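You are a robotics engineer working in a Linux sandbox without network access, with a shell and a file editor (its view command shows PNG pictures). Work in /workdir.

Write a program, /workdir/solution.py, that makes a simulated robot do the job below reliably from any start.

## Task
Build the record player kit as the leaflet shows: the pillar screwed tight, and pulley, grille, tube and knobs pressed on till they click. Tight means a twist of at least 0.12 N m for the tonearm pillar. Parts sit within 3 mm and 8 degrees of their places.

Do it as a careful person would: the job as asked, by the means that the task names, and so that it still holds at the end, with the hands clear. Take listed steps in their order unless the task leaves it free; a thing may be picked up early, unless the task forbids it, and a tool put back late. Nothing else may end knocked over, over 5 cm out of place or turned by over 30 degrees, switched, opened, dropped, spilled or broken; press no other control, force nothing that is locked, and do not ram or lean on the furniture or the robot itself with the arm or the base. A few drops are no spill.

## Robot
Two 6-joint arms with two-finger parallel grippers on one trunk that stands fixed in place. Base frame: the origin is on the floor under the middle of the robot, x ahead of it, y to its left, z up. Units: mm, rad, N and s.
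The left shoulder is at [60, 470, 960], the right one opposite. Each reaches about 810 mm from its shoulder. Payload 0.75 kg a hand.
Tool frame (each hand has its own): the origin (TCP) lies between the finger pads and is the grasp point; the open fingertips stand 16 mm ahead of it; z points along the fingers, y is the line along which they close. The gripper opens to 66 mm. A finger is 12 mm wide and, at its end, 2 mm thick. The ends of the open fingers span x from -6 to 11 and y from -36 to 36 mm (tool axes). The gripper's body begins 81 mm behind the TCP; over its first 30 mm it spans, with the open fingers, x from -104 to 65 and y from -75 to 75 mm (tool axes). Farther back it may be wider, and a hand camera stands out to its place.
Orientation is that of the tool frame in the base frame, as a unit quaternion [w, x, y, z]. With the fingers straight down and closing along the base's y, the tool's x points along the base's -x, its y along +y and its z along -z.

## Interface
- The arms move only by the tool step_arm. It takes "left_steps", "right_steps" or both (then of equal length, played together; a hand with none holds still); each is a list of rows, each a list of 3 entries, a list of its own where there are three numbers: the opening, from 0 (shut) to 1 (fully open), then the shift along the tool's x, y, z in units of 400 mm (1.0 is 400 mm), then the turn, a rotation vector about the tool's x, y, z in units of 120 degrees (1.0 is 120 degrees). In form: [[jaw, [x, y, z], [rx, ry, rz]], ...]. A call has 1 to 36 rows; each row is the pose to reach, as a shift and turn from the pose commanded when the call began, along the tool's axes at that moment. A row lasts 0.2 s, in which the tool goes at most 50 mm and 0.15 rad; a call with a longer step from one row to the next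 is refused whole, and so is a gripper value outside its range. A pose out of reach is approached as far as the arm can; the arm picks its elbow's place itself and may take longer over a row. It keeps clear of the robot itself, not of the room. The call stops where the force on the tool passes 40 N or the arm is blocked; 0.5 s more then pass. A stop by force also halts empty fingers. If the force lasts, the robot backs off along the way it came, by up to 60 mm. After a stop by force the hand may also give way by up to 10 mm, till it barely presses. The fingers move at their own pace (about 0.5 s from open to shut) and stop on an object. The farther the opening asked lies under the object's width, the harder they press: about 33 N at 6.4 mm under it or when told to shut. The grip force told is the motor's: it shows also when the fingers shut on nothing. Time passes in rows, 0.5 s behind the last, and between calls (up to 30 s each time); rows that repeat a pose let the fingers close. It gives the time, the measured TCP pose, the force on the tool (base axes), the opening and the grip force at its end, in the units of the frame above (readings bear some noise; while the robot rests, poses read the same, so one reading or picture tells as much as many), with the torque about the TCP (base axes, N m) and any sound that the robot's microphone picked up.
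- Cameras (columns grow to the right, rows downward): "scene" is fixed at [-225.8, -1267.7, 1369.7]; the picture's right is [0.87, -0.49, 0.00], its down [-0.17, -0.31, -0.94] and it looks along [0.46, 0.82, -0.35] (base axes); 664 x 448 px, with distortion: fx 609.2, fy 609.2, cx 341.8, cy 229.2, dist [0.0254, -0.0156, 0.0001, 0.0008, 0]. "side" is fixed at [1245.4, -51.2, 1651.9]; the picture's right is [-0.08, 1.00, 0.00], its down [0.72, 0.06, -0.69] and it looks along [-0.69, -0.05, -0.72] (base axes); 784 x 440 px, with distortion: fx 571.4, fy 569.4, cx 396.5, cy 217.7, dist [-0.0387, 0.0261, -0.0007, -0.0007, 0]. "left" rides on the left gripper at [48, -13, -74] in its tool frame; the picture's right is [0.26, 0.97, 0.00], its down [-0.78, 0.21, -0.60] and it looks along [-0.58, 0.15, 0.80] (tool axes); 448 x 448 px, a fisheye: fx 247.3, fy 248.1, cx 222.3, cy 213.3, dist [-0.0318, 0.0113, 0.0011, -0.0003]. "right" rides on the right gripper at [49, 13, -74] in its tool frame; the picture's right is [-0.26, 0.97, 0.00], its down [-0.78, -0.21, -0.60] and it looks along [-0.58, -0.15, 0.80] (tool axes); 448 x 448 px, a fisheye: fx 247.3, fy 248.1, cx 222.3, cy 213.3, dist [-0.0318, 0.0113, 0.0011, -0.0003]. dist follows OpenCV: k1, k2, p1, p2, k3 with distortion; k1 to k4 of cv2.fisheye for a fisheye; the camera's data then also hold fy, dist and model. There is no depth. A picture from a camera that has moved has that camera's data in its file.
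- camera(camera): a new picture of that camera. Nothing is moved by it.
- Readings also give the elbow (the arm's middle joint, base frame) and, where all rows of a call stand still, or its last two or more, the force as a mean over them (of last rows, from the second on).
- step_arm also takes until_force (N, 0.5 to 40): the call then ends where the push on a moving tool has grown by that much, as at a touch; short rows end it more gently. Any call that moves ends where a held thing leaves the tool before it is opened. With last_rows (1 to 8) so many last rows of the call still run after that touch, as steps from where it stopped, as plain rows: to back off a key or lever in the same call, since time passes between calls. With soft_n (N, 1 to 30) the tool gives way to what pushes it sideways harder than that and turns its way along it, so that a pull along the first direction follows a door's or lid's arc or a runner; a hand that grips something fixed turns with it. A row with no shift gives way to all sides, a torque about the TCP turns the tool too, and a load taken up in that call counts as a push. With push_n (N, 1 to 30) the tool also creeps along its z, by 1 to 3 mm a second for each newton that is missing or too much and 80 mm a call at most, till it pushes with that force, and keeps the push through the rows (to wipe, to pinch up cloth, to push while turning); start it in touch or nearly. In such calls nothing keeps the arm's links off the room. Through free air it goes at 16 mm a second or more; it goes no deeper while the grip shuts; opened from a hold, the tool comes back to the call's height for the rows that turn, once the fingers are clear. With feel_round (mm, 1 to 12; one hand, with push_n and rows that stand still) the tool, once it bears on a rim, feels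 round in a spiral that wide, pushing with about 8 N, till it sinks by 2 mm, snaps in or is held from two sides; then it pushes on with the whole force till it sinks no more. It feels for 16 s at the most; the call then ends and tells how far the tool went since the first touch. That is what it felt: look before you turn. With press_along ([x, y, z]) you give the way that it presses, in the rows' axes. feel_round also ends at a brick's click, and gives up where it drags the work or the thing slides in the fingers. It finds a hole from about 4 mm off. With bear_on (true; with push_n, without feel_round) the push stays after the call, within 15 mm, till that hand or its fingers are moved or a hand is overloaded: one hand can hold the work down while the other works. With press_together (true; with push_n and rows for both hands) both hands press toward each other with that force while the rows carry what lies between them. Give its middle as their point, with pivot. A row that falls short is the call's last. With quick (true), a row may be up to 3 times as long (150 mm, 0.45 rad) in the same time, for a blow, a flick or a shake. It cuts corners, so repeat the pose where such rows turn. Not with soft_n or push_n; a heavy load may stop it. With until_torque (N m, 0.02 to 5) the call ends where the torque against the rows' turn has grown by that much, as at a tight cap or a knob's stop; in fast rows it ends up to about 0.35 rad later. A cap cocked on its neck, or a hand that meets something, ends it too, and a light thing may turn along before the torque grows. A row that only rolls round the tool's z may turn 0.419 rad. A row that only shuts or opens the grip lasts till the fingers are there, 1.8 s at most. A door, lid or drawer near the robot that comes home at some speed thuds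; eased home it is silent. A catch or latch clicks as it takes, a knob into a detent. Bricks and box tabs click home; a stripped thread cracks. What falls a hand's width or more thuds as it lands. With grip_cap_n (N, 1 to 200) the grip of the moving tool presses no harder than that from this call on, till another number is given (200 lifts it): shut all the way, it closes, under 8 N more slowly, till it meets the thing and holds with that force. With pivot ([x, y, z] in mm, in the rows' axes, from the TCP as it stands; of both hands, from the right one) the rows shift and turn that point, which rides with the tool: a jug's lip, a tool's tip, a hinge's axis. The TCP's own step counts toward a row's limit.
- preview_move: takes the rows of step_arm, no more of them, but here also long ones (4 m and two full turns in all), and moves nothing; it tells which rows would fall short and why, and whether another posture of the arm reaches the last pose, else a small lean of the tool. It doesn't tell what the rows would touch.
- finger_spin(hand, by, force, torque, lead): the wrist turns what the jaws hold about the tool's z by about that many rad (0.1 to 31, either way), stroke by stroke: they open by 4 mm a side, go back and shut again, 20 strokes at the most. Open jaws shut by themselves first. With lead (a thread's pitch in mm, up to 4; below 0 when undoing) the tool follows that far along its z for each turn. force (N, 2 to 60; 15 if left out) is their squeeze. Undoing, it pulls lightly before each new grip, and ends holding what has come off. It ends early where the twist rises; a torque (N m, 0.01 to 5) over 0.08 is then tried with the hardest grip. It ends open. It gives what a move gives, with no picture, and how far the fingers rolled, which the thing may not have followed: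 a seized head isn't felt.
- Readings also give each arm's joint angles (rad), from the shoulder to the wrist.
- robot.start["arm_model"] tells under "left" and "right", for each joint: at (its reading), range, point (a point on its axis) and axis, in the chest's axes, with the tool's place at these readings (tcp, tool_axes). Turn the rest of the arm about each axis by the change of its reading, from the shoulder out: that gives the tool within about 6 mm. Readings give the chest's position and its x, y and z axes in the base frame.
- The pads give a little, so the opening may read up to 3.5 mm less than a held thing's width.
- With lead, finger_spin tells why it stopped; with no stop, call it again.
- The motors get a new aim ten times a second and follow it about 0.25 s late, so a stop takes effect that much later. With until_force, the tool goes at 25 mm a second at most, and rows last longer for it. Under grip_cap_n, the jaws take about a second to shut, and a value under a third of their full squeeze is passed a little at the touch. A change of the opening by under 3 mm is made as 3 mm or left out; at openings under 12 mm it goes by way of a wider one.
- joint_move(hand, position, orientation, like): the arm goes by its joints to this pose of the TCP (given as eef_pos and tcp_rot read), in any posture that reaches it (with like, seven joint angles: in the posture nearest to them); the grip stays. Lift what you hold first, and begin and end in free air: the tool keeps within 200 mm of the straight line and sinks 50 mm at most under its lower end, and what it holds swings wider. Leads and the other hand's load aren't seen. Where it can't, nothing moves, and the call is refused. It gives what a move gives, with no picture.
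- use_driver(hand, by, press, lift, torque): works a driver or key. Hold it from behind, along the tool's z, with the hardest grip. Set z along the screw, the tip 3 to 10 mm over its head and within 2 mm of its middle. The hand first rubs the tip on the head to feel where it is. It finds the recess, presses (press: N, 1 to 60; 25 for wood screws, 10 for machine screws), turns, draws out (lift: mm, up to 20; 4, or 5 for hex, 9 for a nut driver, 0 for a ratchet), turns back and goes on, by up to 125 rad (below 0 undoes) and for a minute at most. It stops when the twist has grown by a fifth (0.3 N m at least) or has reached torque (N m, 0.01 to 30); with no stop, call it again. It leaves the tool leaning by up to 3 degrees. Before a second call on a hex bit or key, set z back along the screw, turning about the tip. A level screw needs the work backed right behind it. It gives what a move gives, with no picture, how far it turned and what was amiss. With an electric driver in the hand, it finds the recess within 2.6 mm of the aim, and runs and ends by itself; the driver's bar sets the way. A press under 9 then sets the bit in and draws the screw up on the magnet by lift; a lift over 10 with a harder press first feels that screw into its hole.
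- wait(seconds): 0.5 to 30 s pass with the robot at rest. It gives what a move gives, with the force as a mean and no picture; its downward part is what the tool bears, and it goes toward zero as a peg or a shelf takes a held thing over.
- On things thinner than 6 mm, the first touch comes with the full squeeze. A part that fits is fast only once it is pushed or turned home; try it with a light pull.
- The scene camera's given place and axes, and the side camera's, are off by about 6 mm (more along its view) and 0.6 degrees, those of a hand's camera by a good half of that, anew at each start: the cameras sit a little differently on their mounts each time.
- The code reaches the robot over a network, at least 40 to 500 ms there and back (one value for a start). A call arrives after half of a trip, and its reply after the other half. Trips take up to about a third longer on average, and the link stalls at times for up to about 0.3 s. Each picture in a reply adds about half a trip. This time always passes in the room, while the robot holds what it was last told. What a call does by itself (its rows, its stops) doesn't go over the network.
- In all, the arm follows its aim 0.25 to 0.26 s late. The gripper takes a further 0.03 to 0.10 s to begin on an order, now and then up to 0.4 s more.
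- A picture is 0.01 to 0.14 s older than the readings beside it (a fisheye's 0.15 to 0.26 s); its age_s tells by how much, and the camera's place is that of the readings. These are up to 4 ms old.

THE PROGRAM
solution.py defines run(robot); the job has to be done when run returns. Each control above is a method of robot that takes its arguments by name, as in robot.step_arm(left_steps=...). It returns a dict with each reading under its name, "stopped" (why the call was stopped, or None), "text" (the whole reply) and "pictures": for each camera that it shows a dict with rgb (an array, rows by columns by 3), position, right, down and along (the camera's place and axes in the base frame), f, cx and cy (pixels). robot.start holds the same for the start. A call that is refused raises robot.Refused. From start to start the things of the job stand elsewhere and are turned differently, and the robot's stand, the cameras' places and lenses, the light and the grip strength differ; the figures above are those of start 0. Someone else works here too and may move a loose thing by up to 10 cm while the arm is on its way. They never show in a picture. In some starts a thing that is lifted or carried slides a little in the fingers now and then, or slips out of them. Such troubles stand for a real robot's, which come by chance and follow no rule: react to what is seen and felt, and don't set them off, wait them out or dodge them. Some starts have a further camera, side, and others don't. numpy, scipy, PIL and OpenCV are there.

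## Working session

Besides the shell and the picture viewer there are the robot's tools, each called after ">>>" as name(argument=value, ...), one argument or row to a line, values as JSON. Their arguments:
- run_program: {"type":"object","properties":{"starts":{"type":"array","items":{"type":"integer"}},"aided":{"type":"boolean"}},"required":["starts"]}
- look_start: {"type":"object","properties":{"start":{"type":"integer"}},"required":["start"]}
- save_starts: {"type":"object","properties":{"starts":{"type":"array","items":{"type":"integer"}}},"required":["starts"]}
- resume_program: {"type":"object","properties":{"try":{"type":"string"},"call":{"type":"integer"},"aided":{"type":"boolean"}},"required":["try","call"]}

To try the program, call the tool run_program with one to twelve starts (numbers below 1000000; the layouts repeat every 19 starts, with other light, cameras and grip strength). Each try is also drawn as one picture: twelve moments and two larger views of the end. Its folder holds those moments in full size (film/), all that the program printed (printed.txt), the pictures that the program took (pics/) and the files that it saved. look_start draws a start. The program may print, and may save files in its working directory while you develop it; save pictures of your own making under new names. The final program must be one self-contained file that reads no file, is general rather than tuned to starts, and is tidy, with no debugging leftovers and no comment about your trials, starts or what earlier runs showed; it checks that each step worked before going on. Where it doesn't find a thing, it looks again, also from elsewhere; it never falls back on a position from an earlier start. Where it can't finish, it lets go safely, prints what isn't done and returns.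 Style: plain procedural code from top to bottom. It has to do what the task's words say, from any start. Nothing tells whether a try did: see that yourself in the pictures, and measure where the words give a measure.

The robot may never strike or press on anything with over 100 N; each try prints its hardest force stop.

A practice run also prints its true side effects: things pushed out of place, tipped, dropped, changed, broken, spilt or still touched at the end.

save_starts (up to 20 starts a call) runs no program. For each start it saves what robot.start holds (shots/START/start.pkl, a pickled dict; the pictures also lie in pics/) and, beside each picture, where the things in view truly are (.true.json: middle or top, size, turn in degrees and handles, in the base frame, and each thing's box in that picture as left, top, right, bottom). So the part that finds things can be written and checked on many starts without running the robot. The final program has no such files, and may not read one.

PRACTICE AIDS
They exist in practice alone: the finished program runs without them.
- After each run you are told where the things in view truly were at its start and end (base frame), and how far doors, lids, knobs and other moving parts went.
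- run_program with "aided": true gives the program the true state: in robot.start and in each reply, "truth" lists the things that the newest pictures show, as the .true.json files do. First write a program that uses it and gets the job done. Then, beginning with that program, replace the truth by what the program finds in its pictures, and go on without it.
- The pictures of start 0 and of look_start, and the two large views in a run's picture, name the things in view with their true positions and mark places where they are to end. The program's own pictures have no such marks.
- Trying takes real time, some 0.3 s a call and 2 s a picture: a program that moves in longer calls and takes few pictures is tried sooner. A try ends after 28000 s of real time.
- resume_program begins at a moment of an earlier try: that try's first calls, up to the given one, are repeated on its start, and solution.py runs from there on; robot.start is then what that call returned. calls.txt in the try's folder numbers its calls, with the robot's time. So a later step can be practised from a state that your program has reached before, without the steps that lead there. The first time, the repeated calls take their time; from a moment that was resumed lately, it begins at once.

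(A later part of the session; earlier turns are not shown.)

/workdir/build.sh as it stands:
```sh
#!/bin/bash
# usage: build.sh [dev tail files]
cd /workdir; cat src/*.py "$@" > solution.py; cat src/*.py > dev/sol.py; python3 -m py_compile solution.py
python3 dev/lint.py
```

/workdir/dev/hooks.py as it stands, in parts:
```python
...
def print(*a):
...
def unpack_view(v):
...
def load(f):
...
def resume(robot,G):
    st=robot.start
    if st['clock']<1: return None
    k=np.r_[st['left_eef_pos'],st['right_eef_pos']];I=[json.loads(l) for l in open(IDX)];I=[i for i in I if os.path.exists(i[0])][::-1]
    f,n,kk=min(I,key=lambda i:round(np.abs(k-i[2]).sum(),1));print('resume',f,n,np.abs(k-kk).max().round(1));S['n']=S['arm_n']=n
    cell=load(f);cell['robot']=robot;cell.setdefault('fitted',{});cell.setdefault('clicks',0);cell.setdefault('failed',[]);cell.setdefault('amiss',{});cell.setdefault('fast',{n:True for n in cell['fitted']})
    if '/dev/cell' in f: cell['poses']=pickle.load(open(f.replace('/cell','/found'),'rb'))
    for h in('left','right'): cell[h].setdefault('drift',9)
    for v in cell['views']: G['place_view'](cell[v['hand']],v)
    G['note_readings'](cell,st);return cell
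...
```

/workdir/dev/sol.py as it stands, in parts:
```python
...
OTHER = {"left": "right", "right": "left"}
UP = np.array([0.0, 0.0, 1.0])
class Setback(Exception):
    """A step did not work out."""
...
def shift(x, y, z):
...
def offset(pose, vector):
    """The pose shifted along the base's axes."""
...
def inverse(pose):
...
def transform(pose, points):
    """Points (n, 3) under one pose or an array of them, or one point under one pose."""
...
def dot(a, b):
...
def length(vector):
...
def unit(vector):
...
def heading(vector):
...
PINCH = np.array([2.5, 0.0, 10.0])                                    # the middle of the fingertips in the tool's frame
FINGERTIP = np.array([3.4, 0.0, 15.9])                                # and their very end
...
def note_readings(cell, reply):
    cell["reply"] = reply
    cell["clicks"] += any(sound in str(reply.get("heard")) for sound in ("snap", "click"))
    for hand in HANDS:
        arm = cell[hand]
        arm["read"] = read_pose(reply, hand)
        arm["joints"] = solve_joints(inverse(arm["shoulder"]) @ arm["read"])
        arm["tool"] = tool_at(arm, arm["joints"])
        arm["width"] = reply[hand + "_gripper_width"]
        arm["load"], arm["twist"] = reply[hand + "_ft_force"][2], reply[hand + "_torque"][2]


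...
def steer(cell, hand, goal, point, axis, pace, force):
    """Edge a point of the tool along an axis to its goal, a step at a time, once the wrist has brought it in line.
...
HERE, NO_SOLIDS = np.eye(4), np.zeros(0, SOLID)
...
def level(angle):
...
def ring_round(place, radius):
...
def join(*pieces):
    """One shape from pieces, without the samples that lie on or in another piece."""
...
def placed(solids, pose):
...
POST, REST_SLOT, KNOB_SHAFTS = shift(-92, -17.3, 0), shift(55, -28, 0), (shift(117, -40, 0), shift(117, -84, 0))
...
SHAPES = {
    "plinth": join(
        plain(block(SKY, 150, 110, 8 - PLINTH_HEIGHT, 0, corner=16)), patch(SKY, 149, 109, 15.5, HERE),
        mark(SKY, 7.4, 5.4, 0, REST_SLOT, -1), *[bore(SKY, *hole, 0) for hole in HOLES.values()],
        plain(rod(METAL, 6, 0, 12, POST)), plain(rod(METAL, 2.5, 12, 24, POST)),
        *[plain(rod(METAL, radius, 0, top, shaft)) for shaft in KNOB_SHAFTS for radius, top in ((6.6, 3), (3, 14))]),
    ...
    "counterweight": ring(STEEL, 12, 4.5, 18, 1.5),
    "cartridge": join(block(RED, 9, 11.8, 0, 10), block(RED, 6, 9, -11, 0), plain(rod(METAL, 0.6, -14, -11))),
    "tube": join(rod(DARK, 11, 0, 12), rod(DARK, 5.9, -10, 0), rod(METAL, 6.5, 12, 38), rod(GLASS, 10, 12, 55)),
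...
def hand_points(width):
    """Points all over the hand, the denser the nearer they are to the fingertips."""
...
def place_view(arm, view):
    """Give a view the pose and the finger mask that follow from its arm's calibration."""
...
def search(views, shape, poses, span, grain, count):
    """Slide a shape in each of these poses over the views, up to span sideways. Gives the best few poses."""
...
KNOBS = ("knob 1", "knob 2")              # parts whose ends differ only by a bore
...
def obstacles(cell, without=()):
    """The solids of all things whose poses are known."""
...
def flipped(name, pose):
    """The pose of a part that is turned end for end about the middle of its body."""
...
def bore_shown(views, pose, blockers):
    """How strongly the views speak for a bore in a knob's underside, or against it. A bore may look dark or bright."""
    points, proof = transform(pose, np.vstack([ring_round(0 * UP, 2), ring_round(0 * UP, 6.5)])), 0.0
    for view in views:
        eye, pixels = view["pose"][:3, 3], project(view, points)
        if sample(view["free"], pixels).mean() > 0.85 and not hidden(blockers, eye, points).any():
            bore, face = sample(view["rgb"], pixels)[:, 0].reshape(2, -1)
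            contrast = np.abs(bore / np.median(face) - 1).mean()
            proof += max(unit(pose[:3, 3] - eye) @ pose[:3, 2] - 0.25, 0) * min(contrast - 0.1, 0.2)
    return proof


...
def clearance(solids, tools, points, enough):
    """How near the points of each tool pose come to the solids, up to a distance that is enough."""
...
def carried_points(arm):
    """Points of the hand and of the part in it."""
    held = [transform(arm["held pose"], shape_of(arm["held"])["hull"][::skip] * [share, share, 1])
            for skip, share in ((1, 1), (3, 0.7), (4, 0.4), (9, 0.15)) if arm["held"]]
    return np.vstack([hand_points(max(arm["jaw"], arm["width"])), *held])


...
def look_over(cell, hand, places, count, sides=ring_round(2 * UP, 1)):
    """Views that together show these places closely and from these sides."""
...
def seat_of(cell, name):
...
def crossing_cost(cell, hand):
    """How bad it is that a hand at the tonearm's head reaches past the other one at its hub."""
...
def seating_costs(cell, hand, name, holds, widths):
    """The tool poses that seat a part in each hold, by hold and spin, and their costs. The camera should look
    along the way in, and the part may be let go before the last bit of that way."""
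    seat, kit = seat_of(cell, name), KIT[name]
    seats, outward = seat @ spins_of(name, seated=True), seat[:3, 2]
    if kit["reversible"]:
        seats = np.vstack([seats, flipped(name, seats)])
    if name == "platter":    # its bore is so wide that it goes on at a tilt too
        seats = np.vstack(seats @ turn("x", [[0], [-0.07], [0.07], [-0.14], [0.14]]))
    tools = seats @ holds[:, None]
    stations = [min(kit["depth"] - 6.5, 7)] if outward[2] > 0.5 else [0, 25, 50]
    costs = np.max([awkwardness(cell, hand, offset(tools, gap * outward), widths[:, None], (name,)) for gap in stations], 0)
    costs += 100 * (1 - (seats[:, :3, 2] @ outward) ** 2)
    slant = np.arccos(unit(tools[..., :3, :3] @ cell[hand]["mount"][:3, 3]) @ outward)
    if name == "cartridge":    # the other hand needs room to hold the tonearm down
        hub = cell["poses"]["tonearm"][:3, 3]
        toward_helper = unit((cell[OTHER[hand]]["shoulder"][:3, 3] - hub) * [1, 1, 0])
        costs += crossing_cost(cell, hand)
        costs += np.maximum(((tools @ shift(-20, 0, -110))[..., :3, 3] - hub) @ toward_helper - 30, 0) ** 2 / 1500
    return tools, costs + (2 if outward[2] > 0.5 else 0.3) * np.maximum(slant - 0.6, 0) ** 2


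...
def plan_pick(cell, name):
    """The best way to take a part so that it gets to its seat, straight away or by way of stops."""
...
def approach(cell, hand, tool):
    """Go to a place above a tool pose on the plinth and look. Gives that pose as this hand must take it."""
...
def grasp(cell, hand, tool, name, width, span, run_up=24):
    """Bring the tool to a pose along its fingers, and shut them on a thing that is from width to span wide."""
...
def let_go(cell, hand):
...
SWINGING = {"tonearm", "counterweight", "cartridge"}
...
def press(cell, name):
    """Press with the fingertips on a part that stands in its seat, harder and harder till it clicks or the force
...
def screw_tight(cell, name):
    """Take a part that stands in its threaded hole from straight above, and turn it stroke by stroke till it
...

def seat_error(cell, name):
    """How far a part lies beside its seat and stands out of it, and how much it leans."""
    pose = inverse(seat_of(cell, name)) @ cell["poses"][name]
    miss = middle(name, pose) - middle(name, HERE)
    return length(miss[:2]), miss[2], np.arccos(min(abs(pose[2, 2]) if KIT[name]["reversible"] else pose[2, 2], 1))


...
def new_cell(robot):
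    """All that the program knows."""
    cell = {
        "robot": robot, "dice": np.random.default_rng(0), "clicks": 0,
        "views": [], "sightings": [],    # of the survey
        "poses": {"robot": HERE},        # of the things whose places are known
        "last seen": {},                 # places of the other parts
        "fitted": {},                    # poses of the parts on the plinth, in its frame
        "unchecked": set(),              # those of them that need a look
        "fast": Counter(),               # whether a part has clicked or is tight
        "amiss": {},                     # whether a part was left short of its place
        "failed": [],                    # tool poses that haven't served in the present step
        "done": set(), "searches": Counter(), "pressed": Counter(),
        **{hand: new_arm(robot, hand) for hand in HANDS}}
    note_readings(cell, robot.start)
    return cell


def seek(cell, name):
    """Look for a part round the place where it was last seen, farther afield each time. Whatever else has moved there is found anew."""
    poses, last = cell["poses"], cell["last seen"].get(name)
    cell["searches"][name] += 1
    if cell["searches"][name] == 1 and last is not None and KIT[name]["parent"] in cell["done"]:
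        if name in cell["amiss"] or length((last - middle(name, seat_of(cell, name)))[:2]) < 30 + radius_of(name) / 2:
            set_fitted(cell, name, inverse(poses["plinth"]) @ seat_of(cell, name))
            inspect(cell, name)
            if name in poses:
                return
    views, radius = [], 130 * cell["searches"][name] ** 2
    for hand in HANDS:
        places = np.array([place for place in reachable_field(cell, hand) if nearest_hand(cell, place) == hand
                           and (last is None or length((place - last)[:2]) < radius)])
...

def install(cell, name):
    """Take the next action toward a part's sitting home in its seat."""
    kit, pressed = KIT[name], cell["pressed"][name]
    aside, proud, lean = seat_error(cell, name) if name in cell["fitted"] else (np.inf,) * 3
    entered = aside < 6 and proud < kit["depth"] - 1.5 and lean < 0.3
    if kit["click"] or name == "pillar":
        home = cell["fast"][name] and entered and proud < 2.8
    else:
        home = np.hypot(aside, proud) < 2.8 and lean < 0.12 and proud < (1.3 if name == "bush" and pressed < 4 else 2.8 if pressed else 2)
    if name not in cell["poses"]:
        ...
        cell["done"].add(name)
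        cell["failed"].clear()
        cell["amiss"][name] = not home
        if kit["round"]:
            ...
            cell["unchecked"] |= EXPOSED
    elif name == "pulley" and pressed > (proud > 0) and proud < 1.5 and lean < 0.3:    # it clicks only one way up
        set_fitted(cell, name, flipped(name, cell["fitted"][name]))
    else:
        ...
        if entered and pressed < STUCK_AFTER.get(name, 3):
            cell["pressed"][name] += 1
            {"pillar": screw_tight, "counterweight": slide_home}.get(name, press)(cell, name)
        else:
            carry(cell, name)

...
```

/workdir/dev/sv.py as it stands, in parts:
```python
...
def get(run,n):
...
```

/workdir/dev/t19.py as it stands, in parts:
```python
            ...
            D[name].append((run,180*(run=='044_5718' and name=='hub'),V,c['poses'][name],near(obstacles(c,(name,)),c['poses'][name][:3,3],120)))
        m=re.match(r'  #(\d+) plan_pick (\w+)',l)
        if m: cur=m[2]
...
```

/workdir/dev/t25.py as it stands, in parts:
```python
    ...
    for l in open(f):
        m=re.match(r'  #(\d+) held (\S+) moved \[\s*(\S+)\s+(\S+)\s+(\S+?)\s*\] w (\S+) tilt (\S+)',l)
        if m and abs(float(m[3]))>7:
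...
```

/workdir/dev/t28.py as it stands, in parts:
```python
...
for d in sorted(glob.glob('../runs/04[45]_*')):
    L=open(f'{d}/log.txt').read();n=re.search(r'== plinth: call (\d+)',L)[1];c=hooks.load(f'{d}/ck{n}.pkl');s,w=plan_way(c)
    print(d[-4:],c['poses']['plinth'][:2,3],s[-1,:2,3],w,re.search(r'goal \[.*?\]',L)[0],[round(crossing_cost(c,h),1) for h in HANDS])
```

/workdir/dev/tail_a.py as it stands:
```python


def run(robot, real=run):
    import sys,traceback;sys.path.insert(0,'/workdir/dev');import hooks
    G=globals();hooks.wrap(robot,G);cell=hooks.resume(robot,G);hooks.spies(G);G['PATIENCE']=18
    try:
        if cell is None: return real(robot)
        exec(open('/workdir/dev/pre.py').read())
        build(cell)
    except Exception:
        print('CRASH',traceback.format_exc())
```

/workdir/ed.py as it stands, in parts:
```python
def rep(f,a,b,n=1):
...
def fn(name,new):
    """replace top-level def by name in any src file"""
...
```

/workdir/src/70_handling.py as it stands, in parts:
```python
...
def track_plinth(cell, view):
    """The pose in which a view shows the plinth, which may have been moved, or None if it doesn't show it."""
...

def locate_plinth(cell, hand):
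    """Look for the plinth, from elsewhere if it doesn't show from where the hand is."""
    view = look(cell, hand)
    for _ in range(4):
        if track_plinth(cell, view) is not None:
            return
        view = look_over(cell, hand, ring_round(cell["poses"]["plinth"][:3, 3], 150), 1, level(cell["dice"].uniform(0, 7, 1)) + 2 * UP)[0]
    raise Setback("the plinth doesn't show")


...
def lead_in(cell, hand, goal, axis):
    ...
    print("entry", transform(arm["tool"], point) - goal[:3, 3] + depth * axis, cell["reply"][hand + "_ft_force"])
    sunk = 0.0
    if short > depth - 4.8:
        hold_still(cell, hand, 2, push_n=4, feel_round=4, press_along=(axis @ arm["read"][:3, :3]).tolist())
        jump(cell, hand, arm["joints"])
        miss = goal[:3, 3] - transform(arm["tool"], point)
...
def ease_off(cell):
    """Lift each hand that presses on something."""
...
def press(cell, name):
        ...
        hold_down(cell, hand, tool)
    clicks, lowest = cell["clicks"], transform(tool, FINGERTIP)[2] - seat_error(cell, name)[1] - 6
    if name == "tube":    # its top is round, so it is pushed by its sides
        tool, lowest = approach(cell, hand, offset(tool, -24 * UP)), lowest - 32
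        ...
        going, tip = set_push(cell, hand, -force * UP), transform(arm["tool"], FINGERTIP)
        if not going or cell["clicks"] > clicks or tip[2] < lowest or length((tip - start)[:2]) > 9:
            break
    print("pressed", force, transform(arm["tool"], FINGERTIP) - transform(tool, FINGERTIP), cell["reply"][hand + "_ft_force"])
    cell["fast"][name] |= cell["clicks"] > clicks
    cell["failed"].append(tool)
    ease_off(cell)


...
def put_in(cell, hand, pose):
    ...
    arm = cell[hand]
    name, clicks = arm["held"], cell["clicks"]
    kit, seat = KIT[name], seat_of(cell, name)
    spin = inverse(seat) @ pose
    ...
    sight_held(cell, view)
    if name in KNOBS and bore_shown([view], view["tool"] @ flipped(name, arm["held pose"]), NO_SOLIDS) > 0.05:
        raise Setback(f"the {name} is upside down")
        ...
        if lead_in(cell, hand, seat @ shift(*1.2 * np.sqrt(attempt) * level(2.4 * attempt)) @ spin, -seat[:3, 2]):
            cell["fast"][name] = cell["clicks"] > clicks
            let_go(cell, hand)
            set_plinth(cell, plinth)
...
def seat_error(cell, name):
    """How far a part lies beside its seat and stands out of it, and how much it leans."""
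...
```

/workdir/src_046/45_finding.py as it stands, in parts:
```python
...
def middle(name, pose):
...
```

View /workdir/v/a.png

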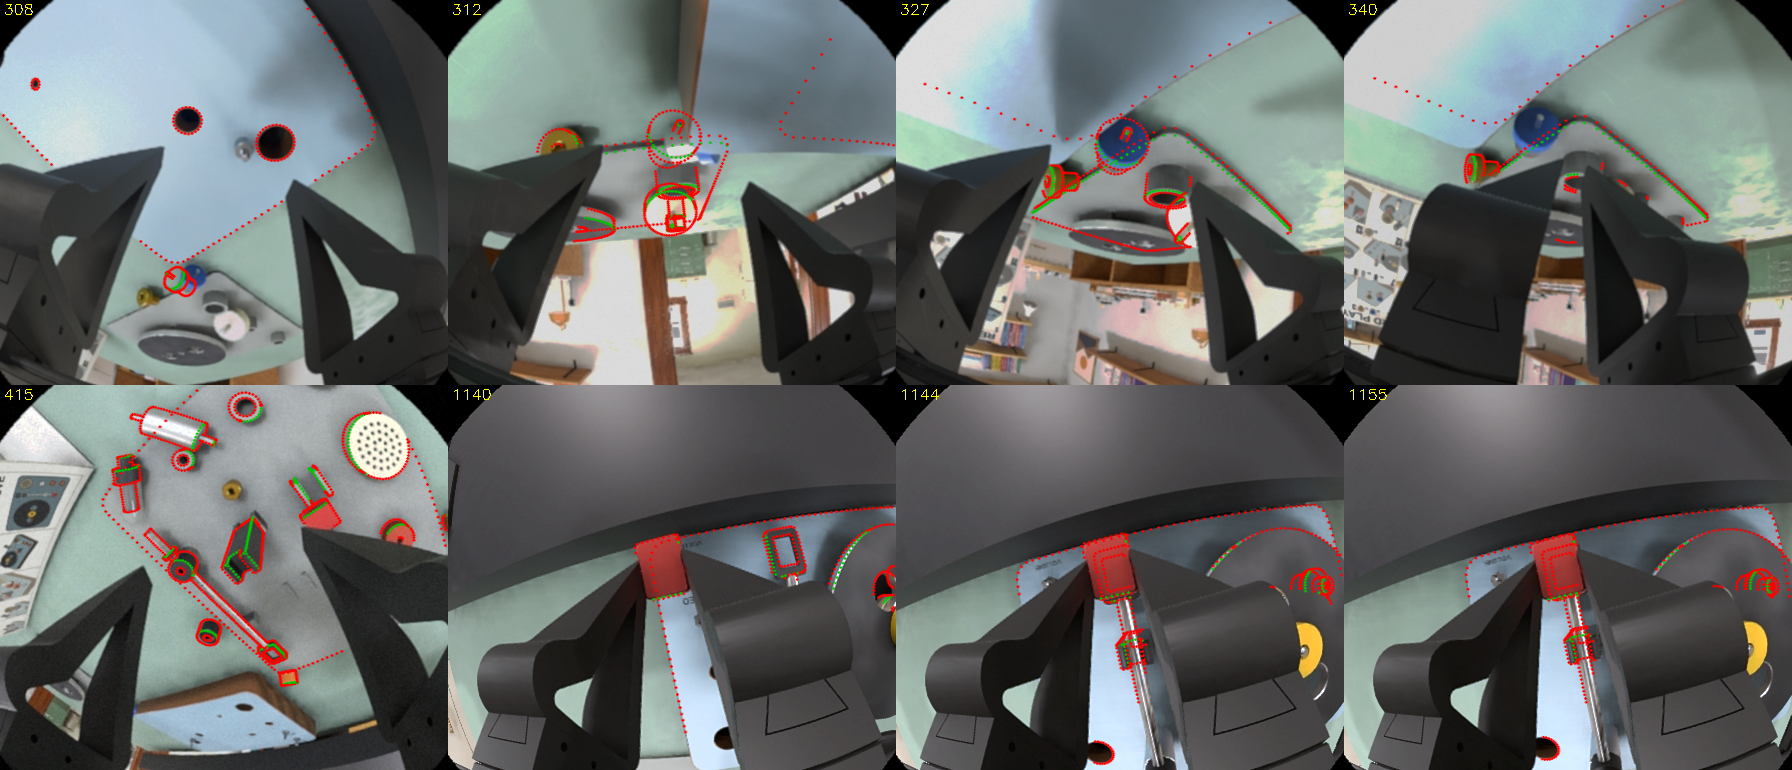

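```bash
cd /workdir/dev; export OMP_NUM_THREADS=1; python3 t24.py 050_11400 418 426 39 | cut -c1-260;  python3 t24.py 050_11400 529 535 39 | cut -c1-260; cat > t30.py <<'E'
from dv import *
from sv import get
import re
for d in sorted(glob.glob('../runs/04[45]_start*')+glob.glob('../runs/050_start*')):
    run=d.split('/')[-1].replace('start','');L=open(d+'/log.txt').read().split('\n');cur=None
    for l in L:
        m=re.search(r'plan_pick (\w+)',l)
        if m: cur=m[1]
        m=re.match(r'  #(\d+) held',l)
        if m: n=int(m[1])
        if cur=='cartridge' and l.startswith('entry'):
            v,c,T=get(run,n);P=inverse(c['poses']['plinth']);h=P@c['poses']['hand'];t=P@v['tool']
            f=lambda t:'lean %2.0f back %s housing %s'%(np.degrees(np.arccos(-t[2,2])),(-100*t[:2,2]).round(),(-100*t[:3,0]).round())
            cl=clearance(placed(SHAPES['hand']['solids'],h),offset(t,-20*UP)[None],hand_points(20),60)[0]
            print(run,'yaw %4.0f'%np.degrees(heading(c['poses']['plinth'][:3,0])),v['hand'][0],f(t),'| helper',f(h),'clear %.0f'%cl,re.sub(' +',' ',l)[:30]);cur=None
E
python3 t30.py
```

```text
418 [-0.87  0.47  2.    0.93  0.72 -2.03] [-3.1, 1.3, 7.1] [('plinth', 1, [8.0, -20.0, 16.0]), ('motor', 21, [-2.0, 20.0, 16.0])]
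419 [-0.87  0.47  2.    0.92  0.72 -2.03] [-3.2, 0.3, 8.6] [('plinth', 1, [8.0, -20.0, 16.0]), ('motor', 22, [-2.0, 20.0, 16.0])]
420 [-0.87  0.47  2.    0.92  0.73 -2.03] [-1.2, -0.9, 7.9] [('plinth', 1, [8.0, -20.0, 16.0]), ('motor', 22, [-2.0, 20.0, 16.0])]
421 [-0.87  0.47  2.    0.91  0.74 -2.03] [-1.3, -1.2, 7.6] [('plinth', 1, [8.0, -20.0, 16.0]), ('motor', 23, [-2.0, 20.0, 16.0])]
422 [-0.87  0.47  2.    0.9   0.74 -2.02] [-0.3, -2.2, 8.1] [('plinth', 1, [8.0, -20.0, 16.0]), ('motor', 23, [-2.0, 20.0, 16.0])]
423 [-0.87  0.47  2.    0.9   0.74 -2.03] [-6.1, -0.6, 16.7] [('plinth', 1, [8.0, -20.0, 16.0]), ('motor', 23, [-2.0, 20.0, 16.0])]
424 [-0.84  0.5   2.    0.89  0.74 -2.03] [1.4, -1.2, 1.0] [('plinth', 0, [11.0, -27.0, 5.0]), ('motor', 10, [-2.0, -20.0, 16.0])]
425 [-0.85  0.5   2.    0.9   0.73 -2.04] [0.9, -0.7, 1.5] [('plinth', 1, [11.0, -27.0, 5.0]), ('motor', 9, [-2.0, -20.0, 16.0])]
426 [-0.91  0.38  2.03  0.79  0.83 -1.97] [2.8, -3.0, -2.6] []
529 [-0.75  0.39  2.17  1.11  0.4  -2.29] [-3.0, 2.5, 3.0] [('plinth', 6, [9.0, -24.0, 11.0]), ('motor', 16, [-2.0, 20.0, 16.0])]
530 [-0.75  0.41  2.16  1.13  0.4  -2.31] [-3.4, 2.4, 2.2] [('plinth', 4, [9.0, -24.0, 11.0]), ('left tray', 21, [8.0, 22.0, 16.0]), ('motor', 13, [-2.0, 20.0, 16.0])]
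531 [-0.74  0.42  2.15  1.16  0.39 -2.33] [-2.9, 2.3, 2.0] [('plinth', 2, [11.0, -27.0, 5.0]), ('left tray', 16, [8.0, 22.0, 16.0]), ('motor', 9, [-2.0, 20.0, 16.0])]
532 [-0.73  0.44  2.15  1.17  0.39 -2.34] [-3.4, 2.1, 3.3] [('plinth', 1, [11.0, -27.0, 5.0]), ('left tray', 11, [8.0, 22.0, 16.0]), ('motor', 6, [3.0, 20.0, 16.0])]
533 [-0.72  0.45  2.14  1.19  0.38 -2.36] [-4.5, 2.6, 3.2] [('plinth', 0, [12.0, -30.0, -2.0]), ('left tray', 7, [8.0, 22.0, 16.0]), ('motor', 5, [3.0, -20.0, 16.0])]
534 [-0.72  0.46  2.13  1.2   0.38 -2.37] [-7.6, 5.9, 11.6] [('plinth', 0, [12.0, -30.0, -2.0]), ('left tray', 6, [8.0, 22.0, 16.0]), ('motor', 4, [8.0, 20.0, 16.0])]
535 [-0.72  0.47  2.13  1.23  0.38 -2.39] [-3.6, 2.5, 6.4] [('plinth', -1, [12.0, -30.0, -2.0]), ('left tray', 4, [8.0, 22.0, 16.0]), ('motor', 3, [8.0, 20.0, 16.0])]
044_1918 yaw  168 r lean 39 back [ 3. 63.] housing [ -1.  78. -63.] | helper lean 42 back [63. 22.] housing [ 70.  25. -67.] clear -26 entry [ 5.4 -0.3 23.4] [17.4, 
044_5700 yaw  -91 r lean  9 back [15.  1.] housing [ 99.   1. -15.] | helper lean 42 back [-39.  54.] housing [-42.  61. -67.] clear 36 entry [ 0.2 0.7 -3.7] [-0.1, 0
044_5701 yaw  -90 r lean 14 back [-1. 25.] housing [ -0.  97. -25.] | helper lean 49 back [-75.   5.] housing [-66.   5. -75.] clear -11 entry [ 0.6 0.6 -1.2] [-0.2, -
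044_5702 yaw    2 r lean  0 back [ 0. -1.] housing [ -1. 100.   1.] | helper lean 48 back [ 7. 75.] housing [  6.  66. -75.] clear 24 entry [-0.5 0.4 -2.2] [1.7, 0.
044_5703 yaw  -92 r lean  8 back [ 1. 13.] housing [ -1.  99. -13.] | helper lean 48 back [-60.  44.] housing [-53.  40. -75.] clear -13 entry [-0.1 0.8 -2.3] [-0.3, -
044_5704 yaw -169 l lean 37 back [61. -0.] housing [ 80.  -0. -61.] | helper lean 35 back [-9. 56.] housing [-15.  81. -57.] clear 43 entry [ 0.1 -0.1 -5.3] [-0.4, 
044_5705 yaw  -93 r lean 22 back [ 2. 38.] housing [ -1.  93. -38.] | helper lean 49 back [-75.   1.] housing [-66.   3. -75.] clear -15 entry [-0.3 1. -0.5] [0.1, 1.1
044_5706 yaw  164 r lean 31 back [ 1. 51.] housing [ -0.  86. -51.] | helper lean 49 back [68. 31.] housing [-60. -29.  75.] clear -41 entry [ 2.4 0.6 132.6] [-1.7, 
044_5716 yaw  -91 r lean  8 back [ 3. 14.] housing [  4.  99. -14.] | helper lean 48 back [-60.  45.] housing [-52.  41. -75.] clear -11 entry [ 0.4 1. -2.6] [0.1, 0.3
044_5718 yaw  168 r lean 39 back [ 2. 64.] housing [ -1.  77. -63.] | helper lean 41 back [62. 23.] housing [ 70.  27. -66.] clear -27 entry [-1.5 3.7 -0.1] [-1.0, -
044_5718 yaw  174 l lean 44 back [70.  4.] housing [ 71.   4. -70.] | helper lean 28 back [-21.  42.] housing [-41.  78. -47.] clear 46 entry [ 0.8 0. -1.3] [-0.2, 2.
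045_7602 yaw    2 r lean  1 back [ 1. -1.] housing [ -1. 100.   1.] | helper lean 49 back [ 8. 75.] housing [  8.  66. -75.] clear 23 entry [-0.1 0.3 -0.9] [-1.1, -
045_7604 yaw -169 l lean 36 back [59. -1.] housing [ 81.  -1. -59.] | helper lean 35 back [-9. 56.] housing [-16.  81. -57.] clear 43 entry [ 0.8 -0. -3.8] [-0.3, 1
045_7606 yaw  163 l lean 37 back [60.  0.] housing [ 80.   1. -60.] | helper lean 35 back [-19.  54.] housing [-29.  77. -57.] clear 52 entry [ 1.2 -1.4 -0.1] [-2.5, 
045_7609 yaw   73 r lean 30 back [-51.  -1.] housing [-86.  -1. -51.] | helper lean 35 back [10. 57.] housing [ 13.  81. -57.] clear 42 entry [ 1.3 1.5 -0.4] [-0.6, 1
045_7610 yaw   13 r lean  1 back [-2. -0.] housing [  1. 100.   0.] | helper lean 49 back [-1. 75.] housing [ -1.  66. -75.] clear 25 entry [ 1.1 0.6 -1.7] [1.6, -0
045_7611 yaw  -90 r lean  8 back [ 3. 13.] housing [ -2.  99. -13.] | helper lean 48 back [-42.  61.] housing [-37.  55. -75.] clear -7 entry [-0.1 0.7 -1.8] [0.3, 1.
045_7615 yaw  -90 r lean  7 back [-0. 13.] housing [ -2.  99. -13.] | helper lean 48 back [-43.  61.] housing [-37.  55. -75.] clear -7 entry [-0.5 -0.5 -5. ] [-1.3, 
045_7618 yaw  168 l lean 30 back [-51.  -0.] housing [-86.  -0. -51.] | helper lean 34 back [-15.  55.] housing [-23.  79. -57.] clear 24 entry [-0.2 -0.1 -1.9] [1.2, 0
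050_11400 yaw  -92 r lean  7 back [12. -2.] housing [ 99.  -2. -12.] | helper lean 42 back [-40.  53.] housing [-44.  60. -66.] clear 32 entry [-0.4 1.1 -4.1] [0.7, 1.
050_11403 yaw  -91 r lean  8 back [-1. 13.] housing [  1.  99. -13.] | helper lean 49 back [-60.  45.] housing [-52.  41. -75.] clear -13 entry [-0.4 -0.2 -4.4] [0.0, -
050_11406 yaw  164 l lean 37 back [61.  1.] housing [ 80.   0. -61.] | helper lean 35 back [-20.  54.] housing [-29.  77. -57.] clear 52 entry [ 0. -0.7 -2.3] [0.8, -0
050_11407 yaw -172 l lean 36 back [59.  1.] housing [ 81.   1. -59.] | helper lean 35 back [-13.  55.] housing [-20.  80. -57.] clear 44 entry [-0.7 0.2 -3.9] [-1.2, 3
050_11408 yaw  -91 r lean 16 back [27.  0.] housing [ 96.   1. -27.] | helper lean 35 back [-19.  54.] housing [-26.  78. -57.] clear 37 entry [ 0.7 1.3 -3.5] [-1.0, 0
050_11412 yaw  -91 r lean 37 back [ 1. 60.] housing [ -1.  80. -60.] | helper lean 49 back [-71.  27.] housing [-61.  23. -76.] clear -20 entry [ 0.9 1. 15. ] [-4.0, -5
050_11412 yaw  -91 r lean 52 back [79.  1.] housing [ 61.   1. -79.] | helper lean 35 back [-54.  20.] housing [-77.  29. -57.] clear 60 entry [0.6 2.8 2.7] [-1.1, -2.
050_11414 yaw  -88 r lean 30 back [-0. 50.] housing [  0.  86. -50.] | helper lean 49 back [-75.   7.] housing [-65.   5. -75.] clear -26 entry [-1. -0.5 -3.3] [-1.5, -
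050_11417 yaw  -88 r lean 44 back [70. -0.] housing [ 71.  -1. -70.] | helper lean 35 back [-52.  23.] housing [-75.  34. -57.] clear 49 entry [ 0.2 0.5 -2.4] [-1.4, -
050_11418 yaw  167 l lean 44 back [70.  0.] housing [ 72.   1. -70.] | helper lean 28 back [-26.  39.] housing [-49.  73. -47.] clear 44 entry [ 0.5 -0.4 -3.6] [0.2, 2
```

```bash
cd /workdir; python3 - <<'E'
from ed import *
rep('70','''    cell["fast"][name] |= cell["clicks"] > clicks
    cell["failed"].append(tool)
    ease_off(cell)
''','''    cell["failed"].append(tool)
    ease_off(cell)
''')
rep('70','''    clicks, lowest = cell["clicks"], transform(tool, FINGERTIP)[2] - seat_error(cell, name)[1] - 6
''','''    cell["at work"], lowest = name, transform(tool, FINGERTIP)[2] - seat_error(cell, name)[1] - 6
''')
rep('70','''or cell["clicks"] > clicks or tip''','''or cell["fast"][name] or tip''')
rep('70','''    name, clicks = arm["held"], cell["clicks"]
    kit, seat''','''    name = cell["at work"] = arm["held"]
    cell["fast"][name] = False
    kit, seat''')
rep('70','''            cell["fast"][name] = cell["clicks"] > clicks
''','')
rep('10','''    cell["clicks"] += any(sound in str(reply.get("heard")) for sound in ("snap", "click"))
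''','''    if any(sound in str(reply.get("heard")) for sound in ("snap", "click")):
        cell["fast"][cell["at work"]] = True
''')
rep('90','''np.random.default_rng(0), "clicks": 0,
''','''np.random.default_rng(0),
''')
rep('90','''        "fast": Counter(),  ''','''        "at work": None,                 # the part that was last put in or pressed
        "fast": Counter(),  ''')
rep('90','''        cell["failed"].clear()
''','''        if name not in cell["amiss"]:
            cell["failed"].clear()
''')
rep('90','''pressed > (proud > 0) and proud < 1.5''','''pressed > 2 * (proud > -0.5) and proud < 1.5''')
fn('locate_plinth','''def locate_plinth(cell, hand):
    """Look for the plinth from one side after another."""
    for _ in range(4):
        side = level(cell["dice"].uniform(0, 2 * np.pi, 1)) + 2 * UP
        for view in look_over(cell, hand, ring_round(cell["poses"]["plinth"][:3, 3], 150), 1, side):
            if track_plinth(cell, view) is not None:
                return
    raise Setback("the plinth doesn't show")
''')
rep('60','''        hub = cell["poses"]["tonearm"][:3, 3]
        toward_helper = unit((cell[OTHER[hand]]["shoulder"][:3, 3] - hub) * [1, 1, 0])
        costs += crossing_cost(cell, hand)
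        costs += np.maximum(((tools @ shift(-20, 0, -110))[..., :3, 3] - hub) @ toward_helper - 30, 0) ** 2 / 1500
''','''        hub, toward_tail = cell["poses"]["tonearm"][:3, 3], cell["poses"]["tonearm"][:3, 1]
        toward_helper = unit((cell[OTHER[hand]]["shoulder"][:3, 3] - hub) * [1, 1, 0])
        wrist, housing = transform(tools, (-20, 0, -110)) - hub, transform(tools, (-100, 0, -110)) - hub
        costs += crossing_cost(cell, hand)
        costs += np.maximum(wrist @ toward_helper - 30, 0) ** 2 / 1500 + np.maximum(housing @ toward_tail + 70, 0) ** 2 / 1000
''')
rep('70','''    sunk = 0.0
    if short > depth - 4.8:''','''    sunk = 0.0
    if short > depth + 7:    # it is the hand that has met something
        return False
    if short > depth - 4.8:''')
rep('70','''if name in KNOBS and bore_shown(''','''if name in KNOBS and not cell["failed"] and bore_shown(''')
rep('45','''contrast = np.abs(bore / np.median(face) - 1).mean()''','''contrast = min(np.abs(bore / beside - 1).mean() for beside in (face, np.median(face)))''')
E
grep -n "def plinth_guesses" -A22 src/*.py | cut -d- -f3- ; grep -n "def slide_home" -A12 src/70_handling.py; ls dev; grep -n "LIKELY.*=\|SURE.*=" src/*.py | head
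```

```text
src/40_calibration.py:20:def plinth_guesses(cell, view):
    """Where a view may show the plinth, the most likely first."""
    shape, plinth = SHAPES["plinth"], cell["poses"].get("plinth")
    if plinth is None:
        yield from search([view], shape, on_table(510, 40, spaced(0, 2 * np.pi, 0.08)), 220, 8, 3)
    else:
        yield plinth
        yield from search([view], shape, plinth @ turn("z", np.arange(-0.63, 0.64, 0.045)), 130, 6, 1)


def sight_plinth(cell, view):
    """Where a view's camera sees the plinth and how surely, or None if it doesn't see it clearly."""
    shape, best, sighting = SHAPES["plinth"], 0.35, None
    for guess in plinth_guesses(cell, view):
        pose, information = refine([view], shape, guess, stiffness(0.05, 20), reaches=(12, 8, 5, 3, 2, 1.5))
        doubt = np.linalg.inv(information + stiffness(1, 1000)) + np.linalg.inv(stiffness(0.002, 0.4))
        score = agreement([view], shape, pose)
        if score > best and np.trace(doubt[3:, 3:]) < 4.0:
            best, sighting = score, {"hand": view["hand"], "joints": view["joints"], "seen": inverse(view["pose"]) @ pose,
                                     "weight": np.linalg.cholesky(np.linalg.inv(doubt)).T}
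        if best > 0.55:
            break
    return sighting
358:def slide_home(cell, name):
359-    """Take a part that is threaded on a level rod, and slide it the rest of the way."""
360-    plan, inward = plan_pick(cell, name), -seat_of(cell, name)[:3, 2]
361-    hand = plan["hand"]
362-    if np.isinf(plan["cost"]):
363-        raise Setback(f"the {name} is out of reach")
364-    grasp(cell, hand, approach(cell, hand, plan["tool"]), name, plan["width"], plan["span"])
365-    steer(cell, hand, offset(cell[hand]["tool"], (seat_error(cell, name)[1] + 1) * inward), PINCH, inward, 2, 5)
366-    let_go(cell, hand)
367-
368-
369-def roll(cell, hand, angle):
370-    """Turn the tool about its fingers. Gives the twist that it then meets."""
__pycache__
a.txt
an1.py
an2.py
b.txt
cal.pkl
cal.py
cal2.py
cal3.py
cam.py
cell0.pkl
cell1.pkl
cell10.pkl
cell11.pkl
cell12.pkl
cell13.pkl
cell14.pkl
cell15.pkl
cell16.pkl
cell17.pkl
cell18.pkl
cell2.pkl
cell3.pkl
cell4.pkl
cell5.pkl
cell6.pkl
cell7.pkl
cell8.pkl
cell9.pkl
count.txt
cr.py
dv.py
ends.pkl
ends2.pkl
ends3.pkl
false9.pkl
feel.py
found0.pkl
found1.pkl
found10.pkl
found11.pkl
found12.pkl
found13.pkl
found14.pkl
found15.pkl
found16.pkl
found17.pkl
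found18.pkl
found2.pkl
found3.pkl
found4.pkl
found5.pkl
found6.pkl
found7.pkl
found8.pkl
found9.pkl
geo.py
geo2.py
geo3.py
gs.py
hooks.py
index.txt
inst.py
kin.py
lg.sh
lint.py
pl.py
pl2.py
pl3.py
pl4.py
plot.py
pre.py
prep.py
q.py
q2.py
q3.py
raw.py
rp.py
show.py
show2.py
sight.pkl
sol.py
src_bak1
sum.py
sv.py
t1.py
t10.py
t11.py
t12.py
t13.py
t14.py
t15.py
t16.py
t17.py
t18.py
t19.py
t2.py
t20.py
t21.py
t22.py
t23.py
t24.py
t25.py
t26.py
t27.py
t28.py
t3.py
t30.py
t4.py
t5.py
t6.py
t7.py
t8.py
t9.py
tail_a.py
tail_b.py
tail_collect.py
tail_survey.py
top.py
tr.py
upto
x.py
y.py
src/45_finding.py:5:SURE = 0.45                               # a score at which a search needs to go no further
src/45_finding.py:7:LIKELY = 0.14                             # a score below which a part counts as not seen
```

```bash
cd /workdir; python3 - <<'E'
from ed import *
fn('slide_home','''def nudge(cell, name, way):
    """Take a part where it sits on the tonearm, and shift it a little way."""
    plan = plan_pick(cell, name)
    hand = plan["hand"]
    if np.isinf(plan["cost"]) or plan["span"] > plan["width"]:
        raise Setback(f"the {name} is out of reach")
    tool = approach(cell, hand, plan["tool"])
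    grasp(cell, hand, tool, name, plan["width"], plan["span"])
    steer(cell, hand, offset(cell[hand]["tool"], way + dot((tool - cell[hand]["tool"])[:3, 3], unit(way)) * unit(way)), PINCH, unit(way), 2, 5)
    let_go(cell, hand)
''')
rep('70','''def seat_error(cell, name):''','''def swing_error(cell):
    """The way by which the tonearm, with its play in the rest, has swung the cartridge off its place."""
    return (middle("cartridge", cell["fitted"]["cartridge"])[0] - REST_SLOT[0, 3]) * cell["poses"]["plinth"][:3, 0]


def seat_error(cell, name):''')
rep('90','''        seek(cell, name)
    elif home or''','''        seek(cell, name)
    elif home and name == "cartridge" and length(swing_error(cell)) > 2.3 and pressed < 4:
        cell["pressed"][name] += 1
        cell["unchecked"] |= SWINGING
        nudge(cell, name, -swing_error(cell))
    elif home or''')
rep('90','''            cell["pressed"][name] += 1
            {"pillar": screw_tight, "counterweight": slide_home}.get(name, press)(cell, name)
''','''            cell["pressed"][name] += 1
            drive_home(cell, name)
''')
rep('90','''def install(cell, name):''','''def drive_home(cell, name):
    """Get a part that stands in its seat the rest of the way in."""
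    if name == "pillar":
        screw_tight(cell, name)
    elif name == "counterweight":
        nudge(cell, name, -(seat_error(cell, name)[1] + 1) * seat_of(cell, name)[:3, 2])
    else:
        press(cell, name)


def install(cell, name):''')
E
grep -l "bore_shown\|right_way_round" dev/*.py; cat dev/t26.py | head -40; sed -n 182,255p src/45_finding.py
```

```text
dev/sol.py
dev/t13.py
dev/t23.py
dev/t3.py
from dv import *
import hooks,sol
np.set_printoptions(precision=1,suppress=True,linewidth=200)
for run,n in (('7604',1181),('7606',996),('7607',1130),('7618',1035),('7613',970)):
    f=max([f for f in glob.glob(f'../runs/045_start{run}/ck*.pkl') if int(f.split('ck')[-1][:-4])<=n],key=lambda f:int(f.split('ck')[-1][:-4]))
    c=hooks.load(f);name='cartridge';holds,widths,poor=holds_of(name)
    print(run,c['poses']['plinth'][:2,3],'free',[free_place(c,h,name)[:2] for h in (HANDS[:1],HANDS[1:],HANDS)],'plan %.1f'%plan_pick(c,name)['cost'])
    fp=sol.free_place
    for p in ([520,0],[560,0],[600,0],[520,100],[540,-80],[400,160],[330,170]):
        sol.free_place=lambda c,h,n:fp(c,h,n) if len(h)==1 else np.r_[p,TABLE]
        print('   ',p,'room %.0f'%gaps(obstacles(c,(name,)),np.r_[p,TABLE][None]).min(),'%.1f'%plan_pick(c,name)['cost'],end=';')
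    sol.free_place=fp;print()
            background = np.concatenate([beside, beside.mean(2, keepdims=True)], 2)
            within, between, beyond = length(pin[:, :, :, None] - background[:, :, None]).min(-1).mean((1, 2))
            proof += min(150 * sine ** 2 / length(sight), 1) * np.clip((2 * between - within - beyond) / (max(within, between) + 0.05), -1, 1)
    return proof


def right_way_round(name, views, pose, blockers):
    """The pose of a part or its reverse, if its bore or the tips of its pins speak for that.
    A part that stands on a pin is in its holder, which speaks for its being upright."""
    if name in KNOBS:
        return max(pose, flipped(name, pose), key=lambda way: bore_shown(views, way, blockers))
    if name not in PINS:
        return pose
    edges = SHAPES[name]["edges"]
    heights = edges["point"][:, 2]
    tips = dict(SHAPES[name], edges=edges[(heights < heights.min() + 3) | (heights > heights.max() - 3.5)])
    return max(pose, flipped(name, pose), key=lambda way: (
        np.log(agreement(views, tips, way, blockers) + 0.01) + 0.6 * long_pin_shown(name, views, way, blockers)
        + 0.25 * way[2, 2] + 2.5 * (way[2, 2] > 0.95)))


def find_at(cell, name, views, place):
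    """The best pose of a part near a place, with its score. It may rest on the floor or lean on something."""
    shape, radius, kit = shape_of(name), radius_of(name), KIT[name]
    others, floor = near(obstacles(cell, (name,)), place, radius + 80), floor_at(cell, place)
    views = best_views(views, place, radius, 4, others)
    if not views:
        return 0.0, None
    span, grain = (20, 2) if radius < 30 else (30, 2) if radius < 50 else (110, 3)
    guesses = search(views[:3], shape, resting_poses(name, place, floor + PERCH.get(name, 0), kit["tilts"]), span, grain, 3)
    poses = [refine(views, shape, guess, gliding(name, guess, 0.005, 0.1), others, (6, 4, 2, 1.5))[0] for guess in guesses]
    score, pose = best_of(cell, name, views, poses)
    guesses = [pose]
    if score < SURE:
        leaning = np.radians([22, 50, 76, 104, 130][:3 if name in EVEN_ENDED else 5] if kit["round"] else [-18, 18])
        place, span = (place, span) if span < 50 else (middle(name, pose), 40)
        guesses += [search(views[:3], shape, resting_poses(name, place, floor + rise, tilts), span, grain, 1)[0]
                    for rise, tilts in ((1, leaning), (1 if name in PERCH else 11, kit["tilts"]))]
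    poses = [pose] + [refine(views, shape, guess, stiffness(0.3, 8), others, (6, 4, 3, 2, 1.5))[0] for guess in guesses]
    return best_of(cell, name, views, poses + [flipped(name, pose) for pose in poses if kit["round"] and name not in EVEN_ENDED])


def polish(cell, name, views, pose):
    """Jog a fit that may have caught on a shadow or a highlight. Gives the best score and pose."""
    shape, centre = shape_of(name), shift(*middle(name, HERE))
    others = near(obstacles(cell, (name,)), middle(name, pose), 150)
    sizes = np.abs(shape["hull"] - centre[:3, 3]).max(0)
    spread = np.r_[np.minimum(7 / np.maximum(np.roll(sizes, 1), np.roll(sizes, 2)), 0.3), 2.5, 2.5, 2.5]
    score = judge(cell, name, views, pose)
    for _ in range(16):
        guess = pose @ centre @ from_twist(cell["dice"].normal(0, spread)) @ inverse(centre)
        score, pose = best_of(cell, name, views, [pose, refine(views, shape, guess, stiffness(0.3, 8), others, (6, 4, 3, 2, 1.5))[0]])
    return score, right_way_round(name, views, pose, others)


def candidates(cell, name, views):
    """Poses that a part may have anywhere in the views, with their scores, the best first."""
    found, enough = [], 0.0
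    for place, heat in itertools.islice(likely_places(cell, name, views), 10):
        if heat < enough:
            break
        score, pose = find_at(cell, name, views, place)
        enough = max(enough, 1.8 * score * heat) if score < SURE else np.inf
        if score > FAINT:
            found.append((score, pose))
    return sorted(found, key=lambda one: -one[0])


def find_furniture(cell, name, views, place):
    """The pose of a tray or of the leaflet, which stands level somewhere round a place."""
    shape = SHAPES[name]
    poses = shift(*place) @ turn("z", np.arange(-0.4, 0.41, 0.04))
    guess = search(best_views(views, np.array(place), 120, 6), shape, poses, 180, 6, 1)[0]
    return refine(views, shape, guess, stiffness([1e-4, 1e-4, 0.1], [10, 10, 0.01]), obstacles(cell, (name,)), (8, 5, 3, 2))[0]
```

```bash
cd /workdir; ./build.sh dev/tail_a.py; sed -i "s/cell.setdefault('clicks',0);/cell.setdefault('at work',None);/" dev/hooks.py; cd dev; cat > t31.py <<'E'
from dv import *
import hooks,sol,inspect as I
from sv import get
old={};exec(open('sol.py').read().replace("min(np.abs(bore / beside - 1).mean() for beside in (face, np.median(face)))","np.abs(bore / np.median(face) - 1).mean()"),old)
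for d in sorted(glob.glob('../runs/04[56]_start*')+glob.glob('../runs/050_start*')):
    N=lambda f:int(f.split('/')[-1][:-4].lstrip('ckv'))
    ck=sorted(glob.glob(d+'/ck*.pkl'),key=N)[1];c=hooks.load(ck)
    V=[hooks.unpack_view(f) for f in glob.glob(d+'/v*.pkl') if N(f)<=N(ck)+1]
    for v in V: place_view(c[v['hand']],v)
    o=[]
    for k in KNOBS:
        if k in c['poses']:
            p=c['poses'][k];B=obstacles(c,(k,))
            o.append('t%3.0f '%np.degrees(np.arccos(p[2,2]))+' '.join('%5.2f'%(f(V,p,B)-f(V,flipped(k,p),B)) for f in(old['bore_shown'],bore_shown)))
    print(d[8:],' | '.join(o))
for n in (1743,1852,1963):
    v,c,T=get('050_11417',n);a=c[v['hand']];print([round(float(f([v],v['tool']@flipped('knob 2',a['held pose']),NO_SOLIDS)),3) for f in(old['bore_shown'],bore_shown)])
E
OMP_NUM_THREADS=1 python3 t31.py; grep "^==" ../runs/050_start11417/log.txt | tail -12;  grep "^== cart" ../runs/050_start11412/log.txt | head -4
```

```text
045_start7602 t 91 -0.33 -0.30 | t  0  1.02  1.02
045_start7604 t 17  0.42  0.43 | t  0  0.69  0.71
045_start7606 t  0  0.67  0.67 | t  0  0.59  0.60
045_start7607 t  0  0.66  0.66 | t 17  0.48  0.49
045_start7609 t  1  0.56  0.56 | t  3  0.58  0.58
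045_start7610 t  1  0.51  0.51 | t  0  0.79  0.79
045_start7611 t  0  0.60  0.61 | t  0  0.71  0.73
045_start7613 t  2  0.61  0.62 | t  1  0.62  0.63
045_start7615 t 16  0.48  0.48 | t  0  0.77  0.77
045_start7618 t  0  0.60  0.61 | t  0  0.92  0.93
046_start9500 t 92  1.11  1.05 | t 31  0.36  0.37
046_start9503 t  3  0.72  0.72 | t  2  0.66  0.66
046_start9504 t  1  0.87  0.87 | t 19  0.46  0.46
046_start9506 t  0  0.83  0.83 | t  0  0.92  0.93
046_start9507 t  0  0.63  0.63 | t 18  0.67  0.67
046_start9508 t 20  0.58  0.59 | t  0  1.24  1.25
046_start9512 t  0  0.59  0.59 | t  0  0.91  0.93
046_start9514 t  0  0.80  0.80 | t  2  0.83  0.83
046_start9517 t 31  0.31  0.31 | t  0  1.44  1.44
046_start9518 t  0  1.14  1.15 | t  0  0.18  0.20
050_start11400 t 28  0.35  0.35 | t 90  0.80  0.77
050_start11403 t  1  0.77  0.77 | t  1  0.69  0.70
050_start11404 t 20  0.44  0.44 | t  0  0.94  0.95
050_start11406 t  0  0.97  0.98 | t  0  0.62  0.62
050_start11407 t 11  0.62  0.62 | t  2  0.59  0.60
050_start11408 t  0  0.97  0.98 | t  0  0.26  0.28
050_start11412 t  0  0.78  0.79 | t  0  0.67  0.67
050_start11414 t  2  0.76  0.76 | t  2  0.71  0.71
050_start11417 t 28  0.21  0.21 | t  0  1.06  1.08
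050_start11418 t  0  0.60  0.61 | t 16  0.46  0.47
[0.083, 0.016]
[0.067, 0.031]
[0.041, 0.021]
== knob 2: call 1947, clock 2678, cpu 313, real 4217
== knob 2: call 1980, clock 2713, cpu 315, real 4268
== knob 2: call 1989, clock 2728, cpu 317, real 4283
== knob 2: call 2009, clock 2751, cpu 317, real 4349
== knob 2: call 2018, clock 2763, cpu 319, real 4360
== platter: call 2028, clock 2780, cpu 321, real 4376
== platter: call 2038, clock 2794, cpu 322, real 4388
== platter: call 2047, clock 2808, cpu 325, real 4403
== platter: call 2057, clock 2829, cpu 336, real 4430
== platter: call 2067, clock 2853, cpu 338, real 4449
== platter: call 2077, clock 2868, cpu 339, real 4464
== platter: call 2086, clock 2885, cpu 341, real 4480
== cartridge: call 1071, clock 1396, cpu 184, real 2241
== cartridge: call 1077, clock 1404, cpu 184, real 2248
== cartridge: call 1106, clock 1449, cpu 196, real 2296
== cartridge: call 1181, clock 1554, cpu 199, real 2620
```

```bash
cd /workdir; echo end > dev/upto
```

```text
(no output)
```

>>> resume_program(
  try="050_start11417",
  call=2067,
  aided=true,
)

```text
start 11417: the program ran to its end; ended at 2961 s after 68 calls; force stops 0; side effects: none; picture: runs/051_start11417/film.png
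truly, at the start (base frame, mm): player plinth middle [550.0, -30.0, 772.0], turned -90.0 degrees; brass bearing bush middle [404.0, 379.0, 759.0], turned -4.0 degrees; small motor middle [638.0, 137.0, 761.0], turned -13.0 degrees; rubber idler wheel middle [515.0, -433.0, 751.0], turned -90.0 degrees; drive hub middle [432.0, 324.0, 770.0], turned -160.0 degrees; turntable platter middle [591.0, 282.0, 765.0], turned 3.0 degrees; singles adapter middle [406.0, -468.0, 750.0], turned -165.0 degrees; forked arm rest middle [590.0, -310.0, 782.0], turned -90.0 degrees; tonearm middle [560.0, -248.0, 757.0], turned -110.0 degrees; counterweight middle [515.0, -309.0, 758.0], turned -90.0 degrees; pickup cartridge middle [715.0, -310.0, 750.0], turned 151.0 degrees; small speaker middle [665.0, -433.0, 758.0], turned -90.0 degrees; motor pulley middle [692.0, -228.0, 753.0], turned 95.0 degrees; tonearm pillar middle [550.0, -352.0, 758.0], turned 141.0 degrees; speaker grille middle [590.0, -433.0, 753.0], turned -90.0 degrees; amplifier tube middle [670.0, -335.0, 757.0], turned 47.0 degrees
truly, at the end (base frame, mm): player plinth middle [337.0, -40.0, 772.0], turned -87.0 degrees; brass bearing bush middle [334.0, 15.0, 777.0], turned -44.0 degrees; small motor middle [296.0, 64.0, 781.0], turned -155.0 degrees; rubber idler wheel middle [315.0, 51.0, 798.0], turned 13.0 degrees; drive hub middle [334.0, 15.0, 800.0], turned -97.0 degrees; turntable platter middle [334.0, 15.0, 812.0], turned 31.0 degrees; singles adapter middle [334.0, 15.0, 822.0], turned -120.0 degrees; forked arm rest middle [312.0, -96.0, 802.0], turned -87.0 degrees; tonearm middle [348.0, -95.0, 832.0], turned -87.0 degrees; counterweight middle [428.0, -90.0, 832.0], turned 93.0 degrees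; pickup cartridge middle [265.0, -99.0, 834.0], turned 94.0 degrees; small speaker middle [414.0, -148.0, 778.0], turned 24.0 degrees; motor pulley middle [296.0, 64.0, 797.0], turned -120.0 degrees; tonearm pillar middle [401.0, -92.0, 804.0], turned -73.0 degrees; speaker grille middle [414.0, -148.0, 788.0], turned 20.0 degrees; amplifier tube middle [347.0, -152.0, 804.0], turned -88.0 degrees
```

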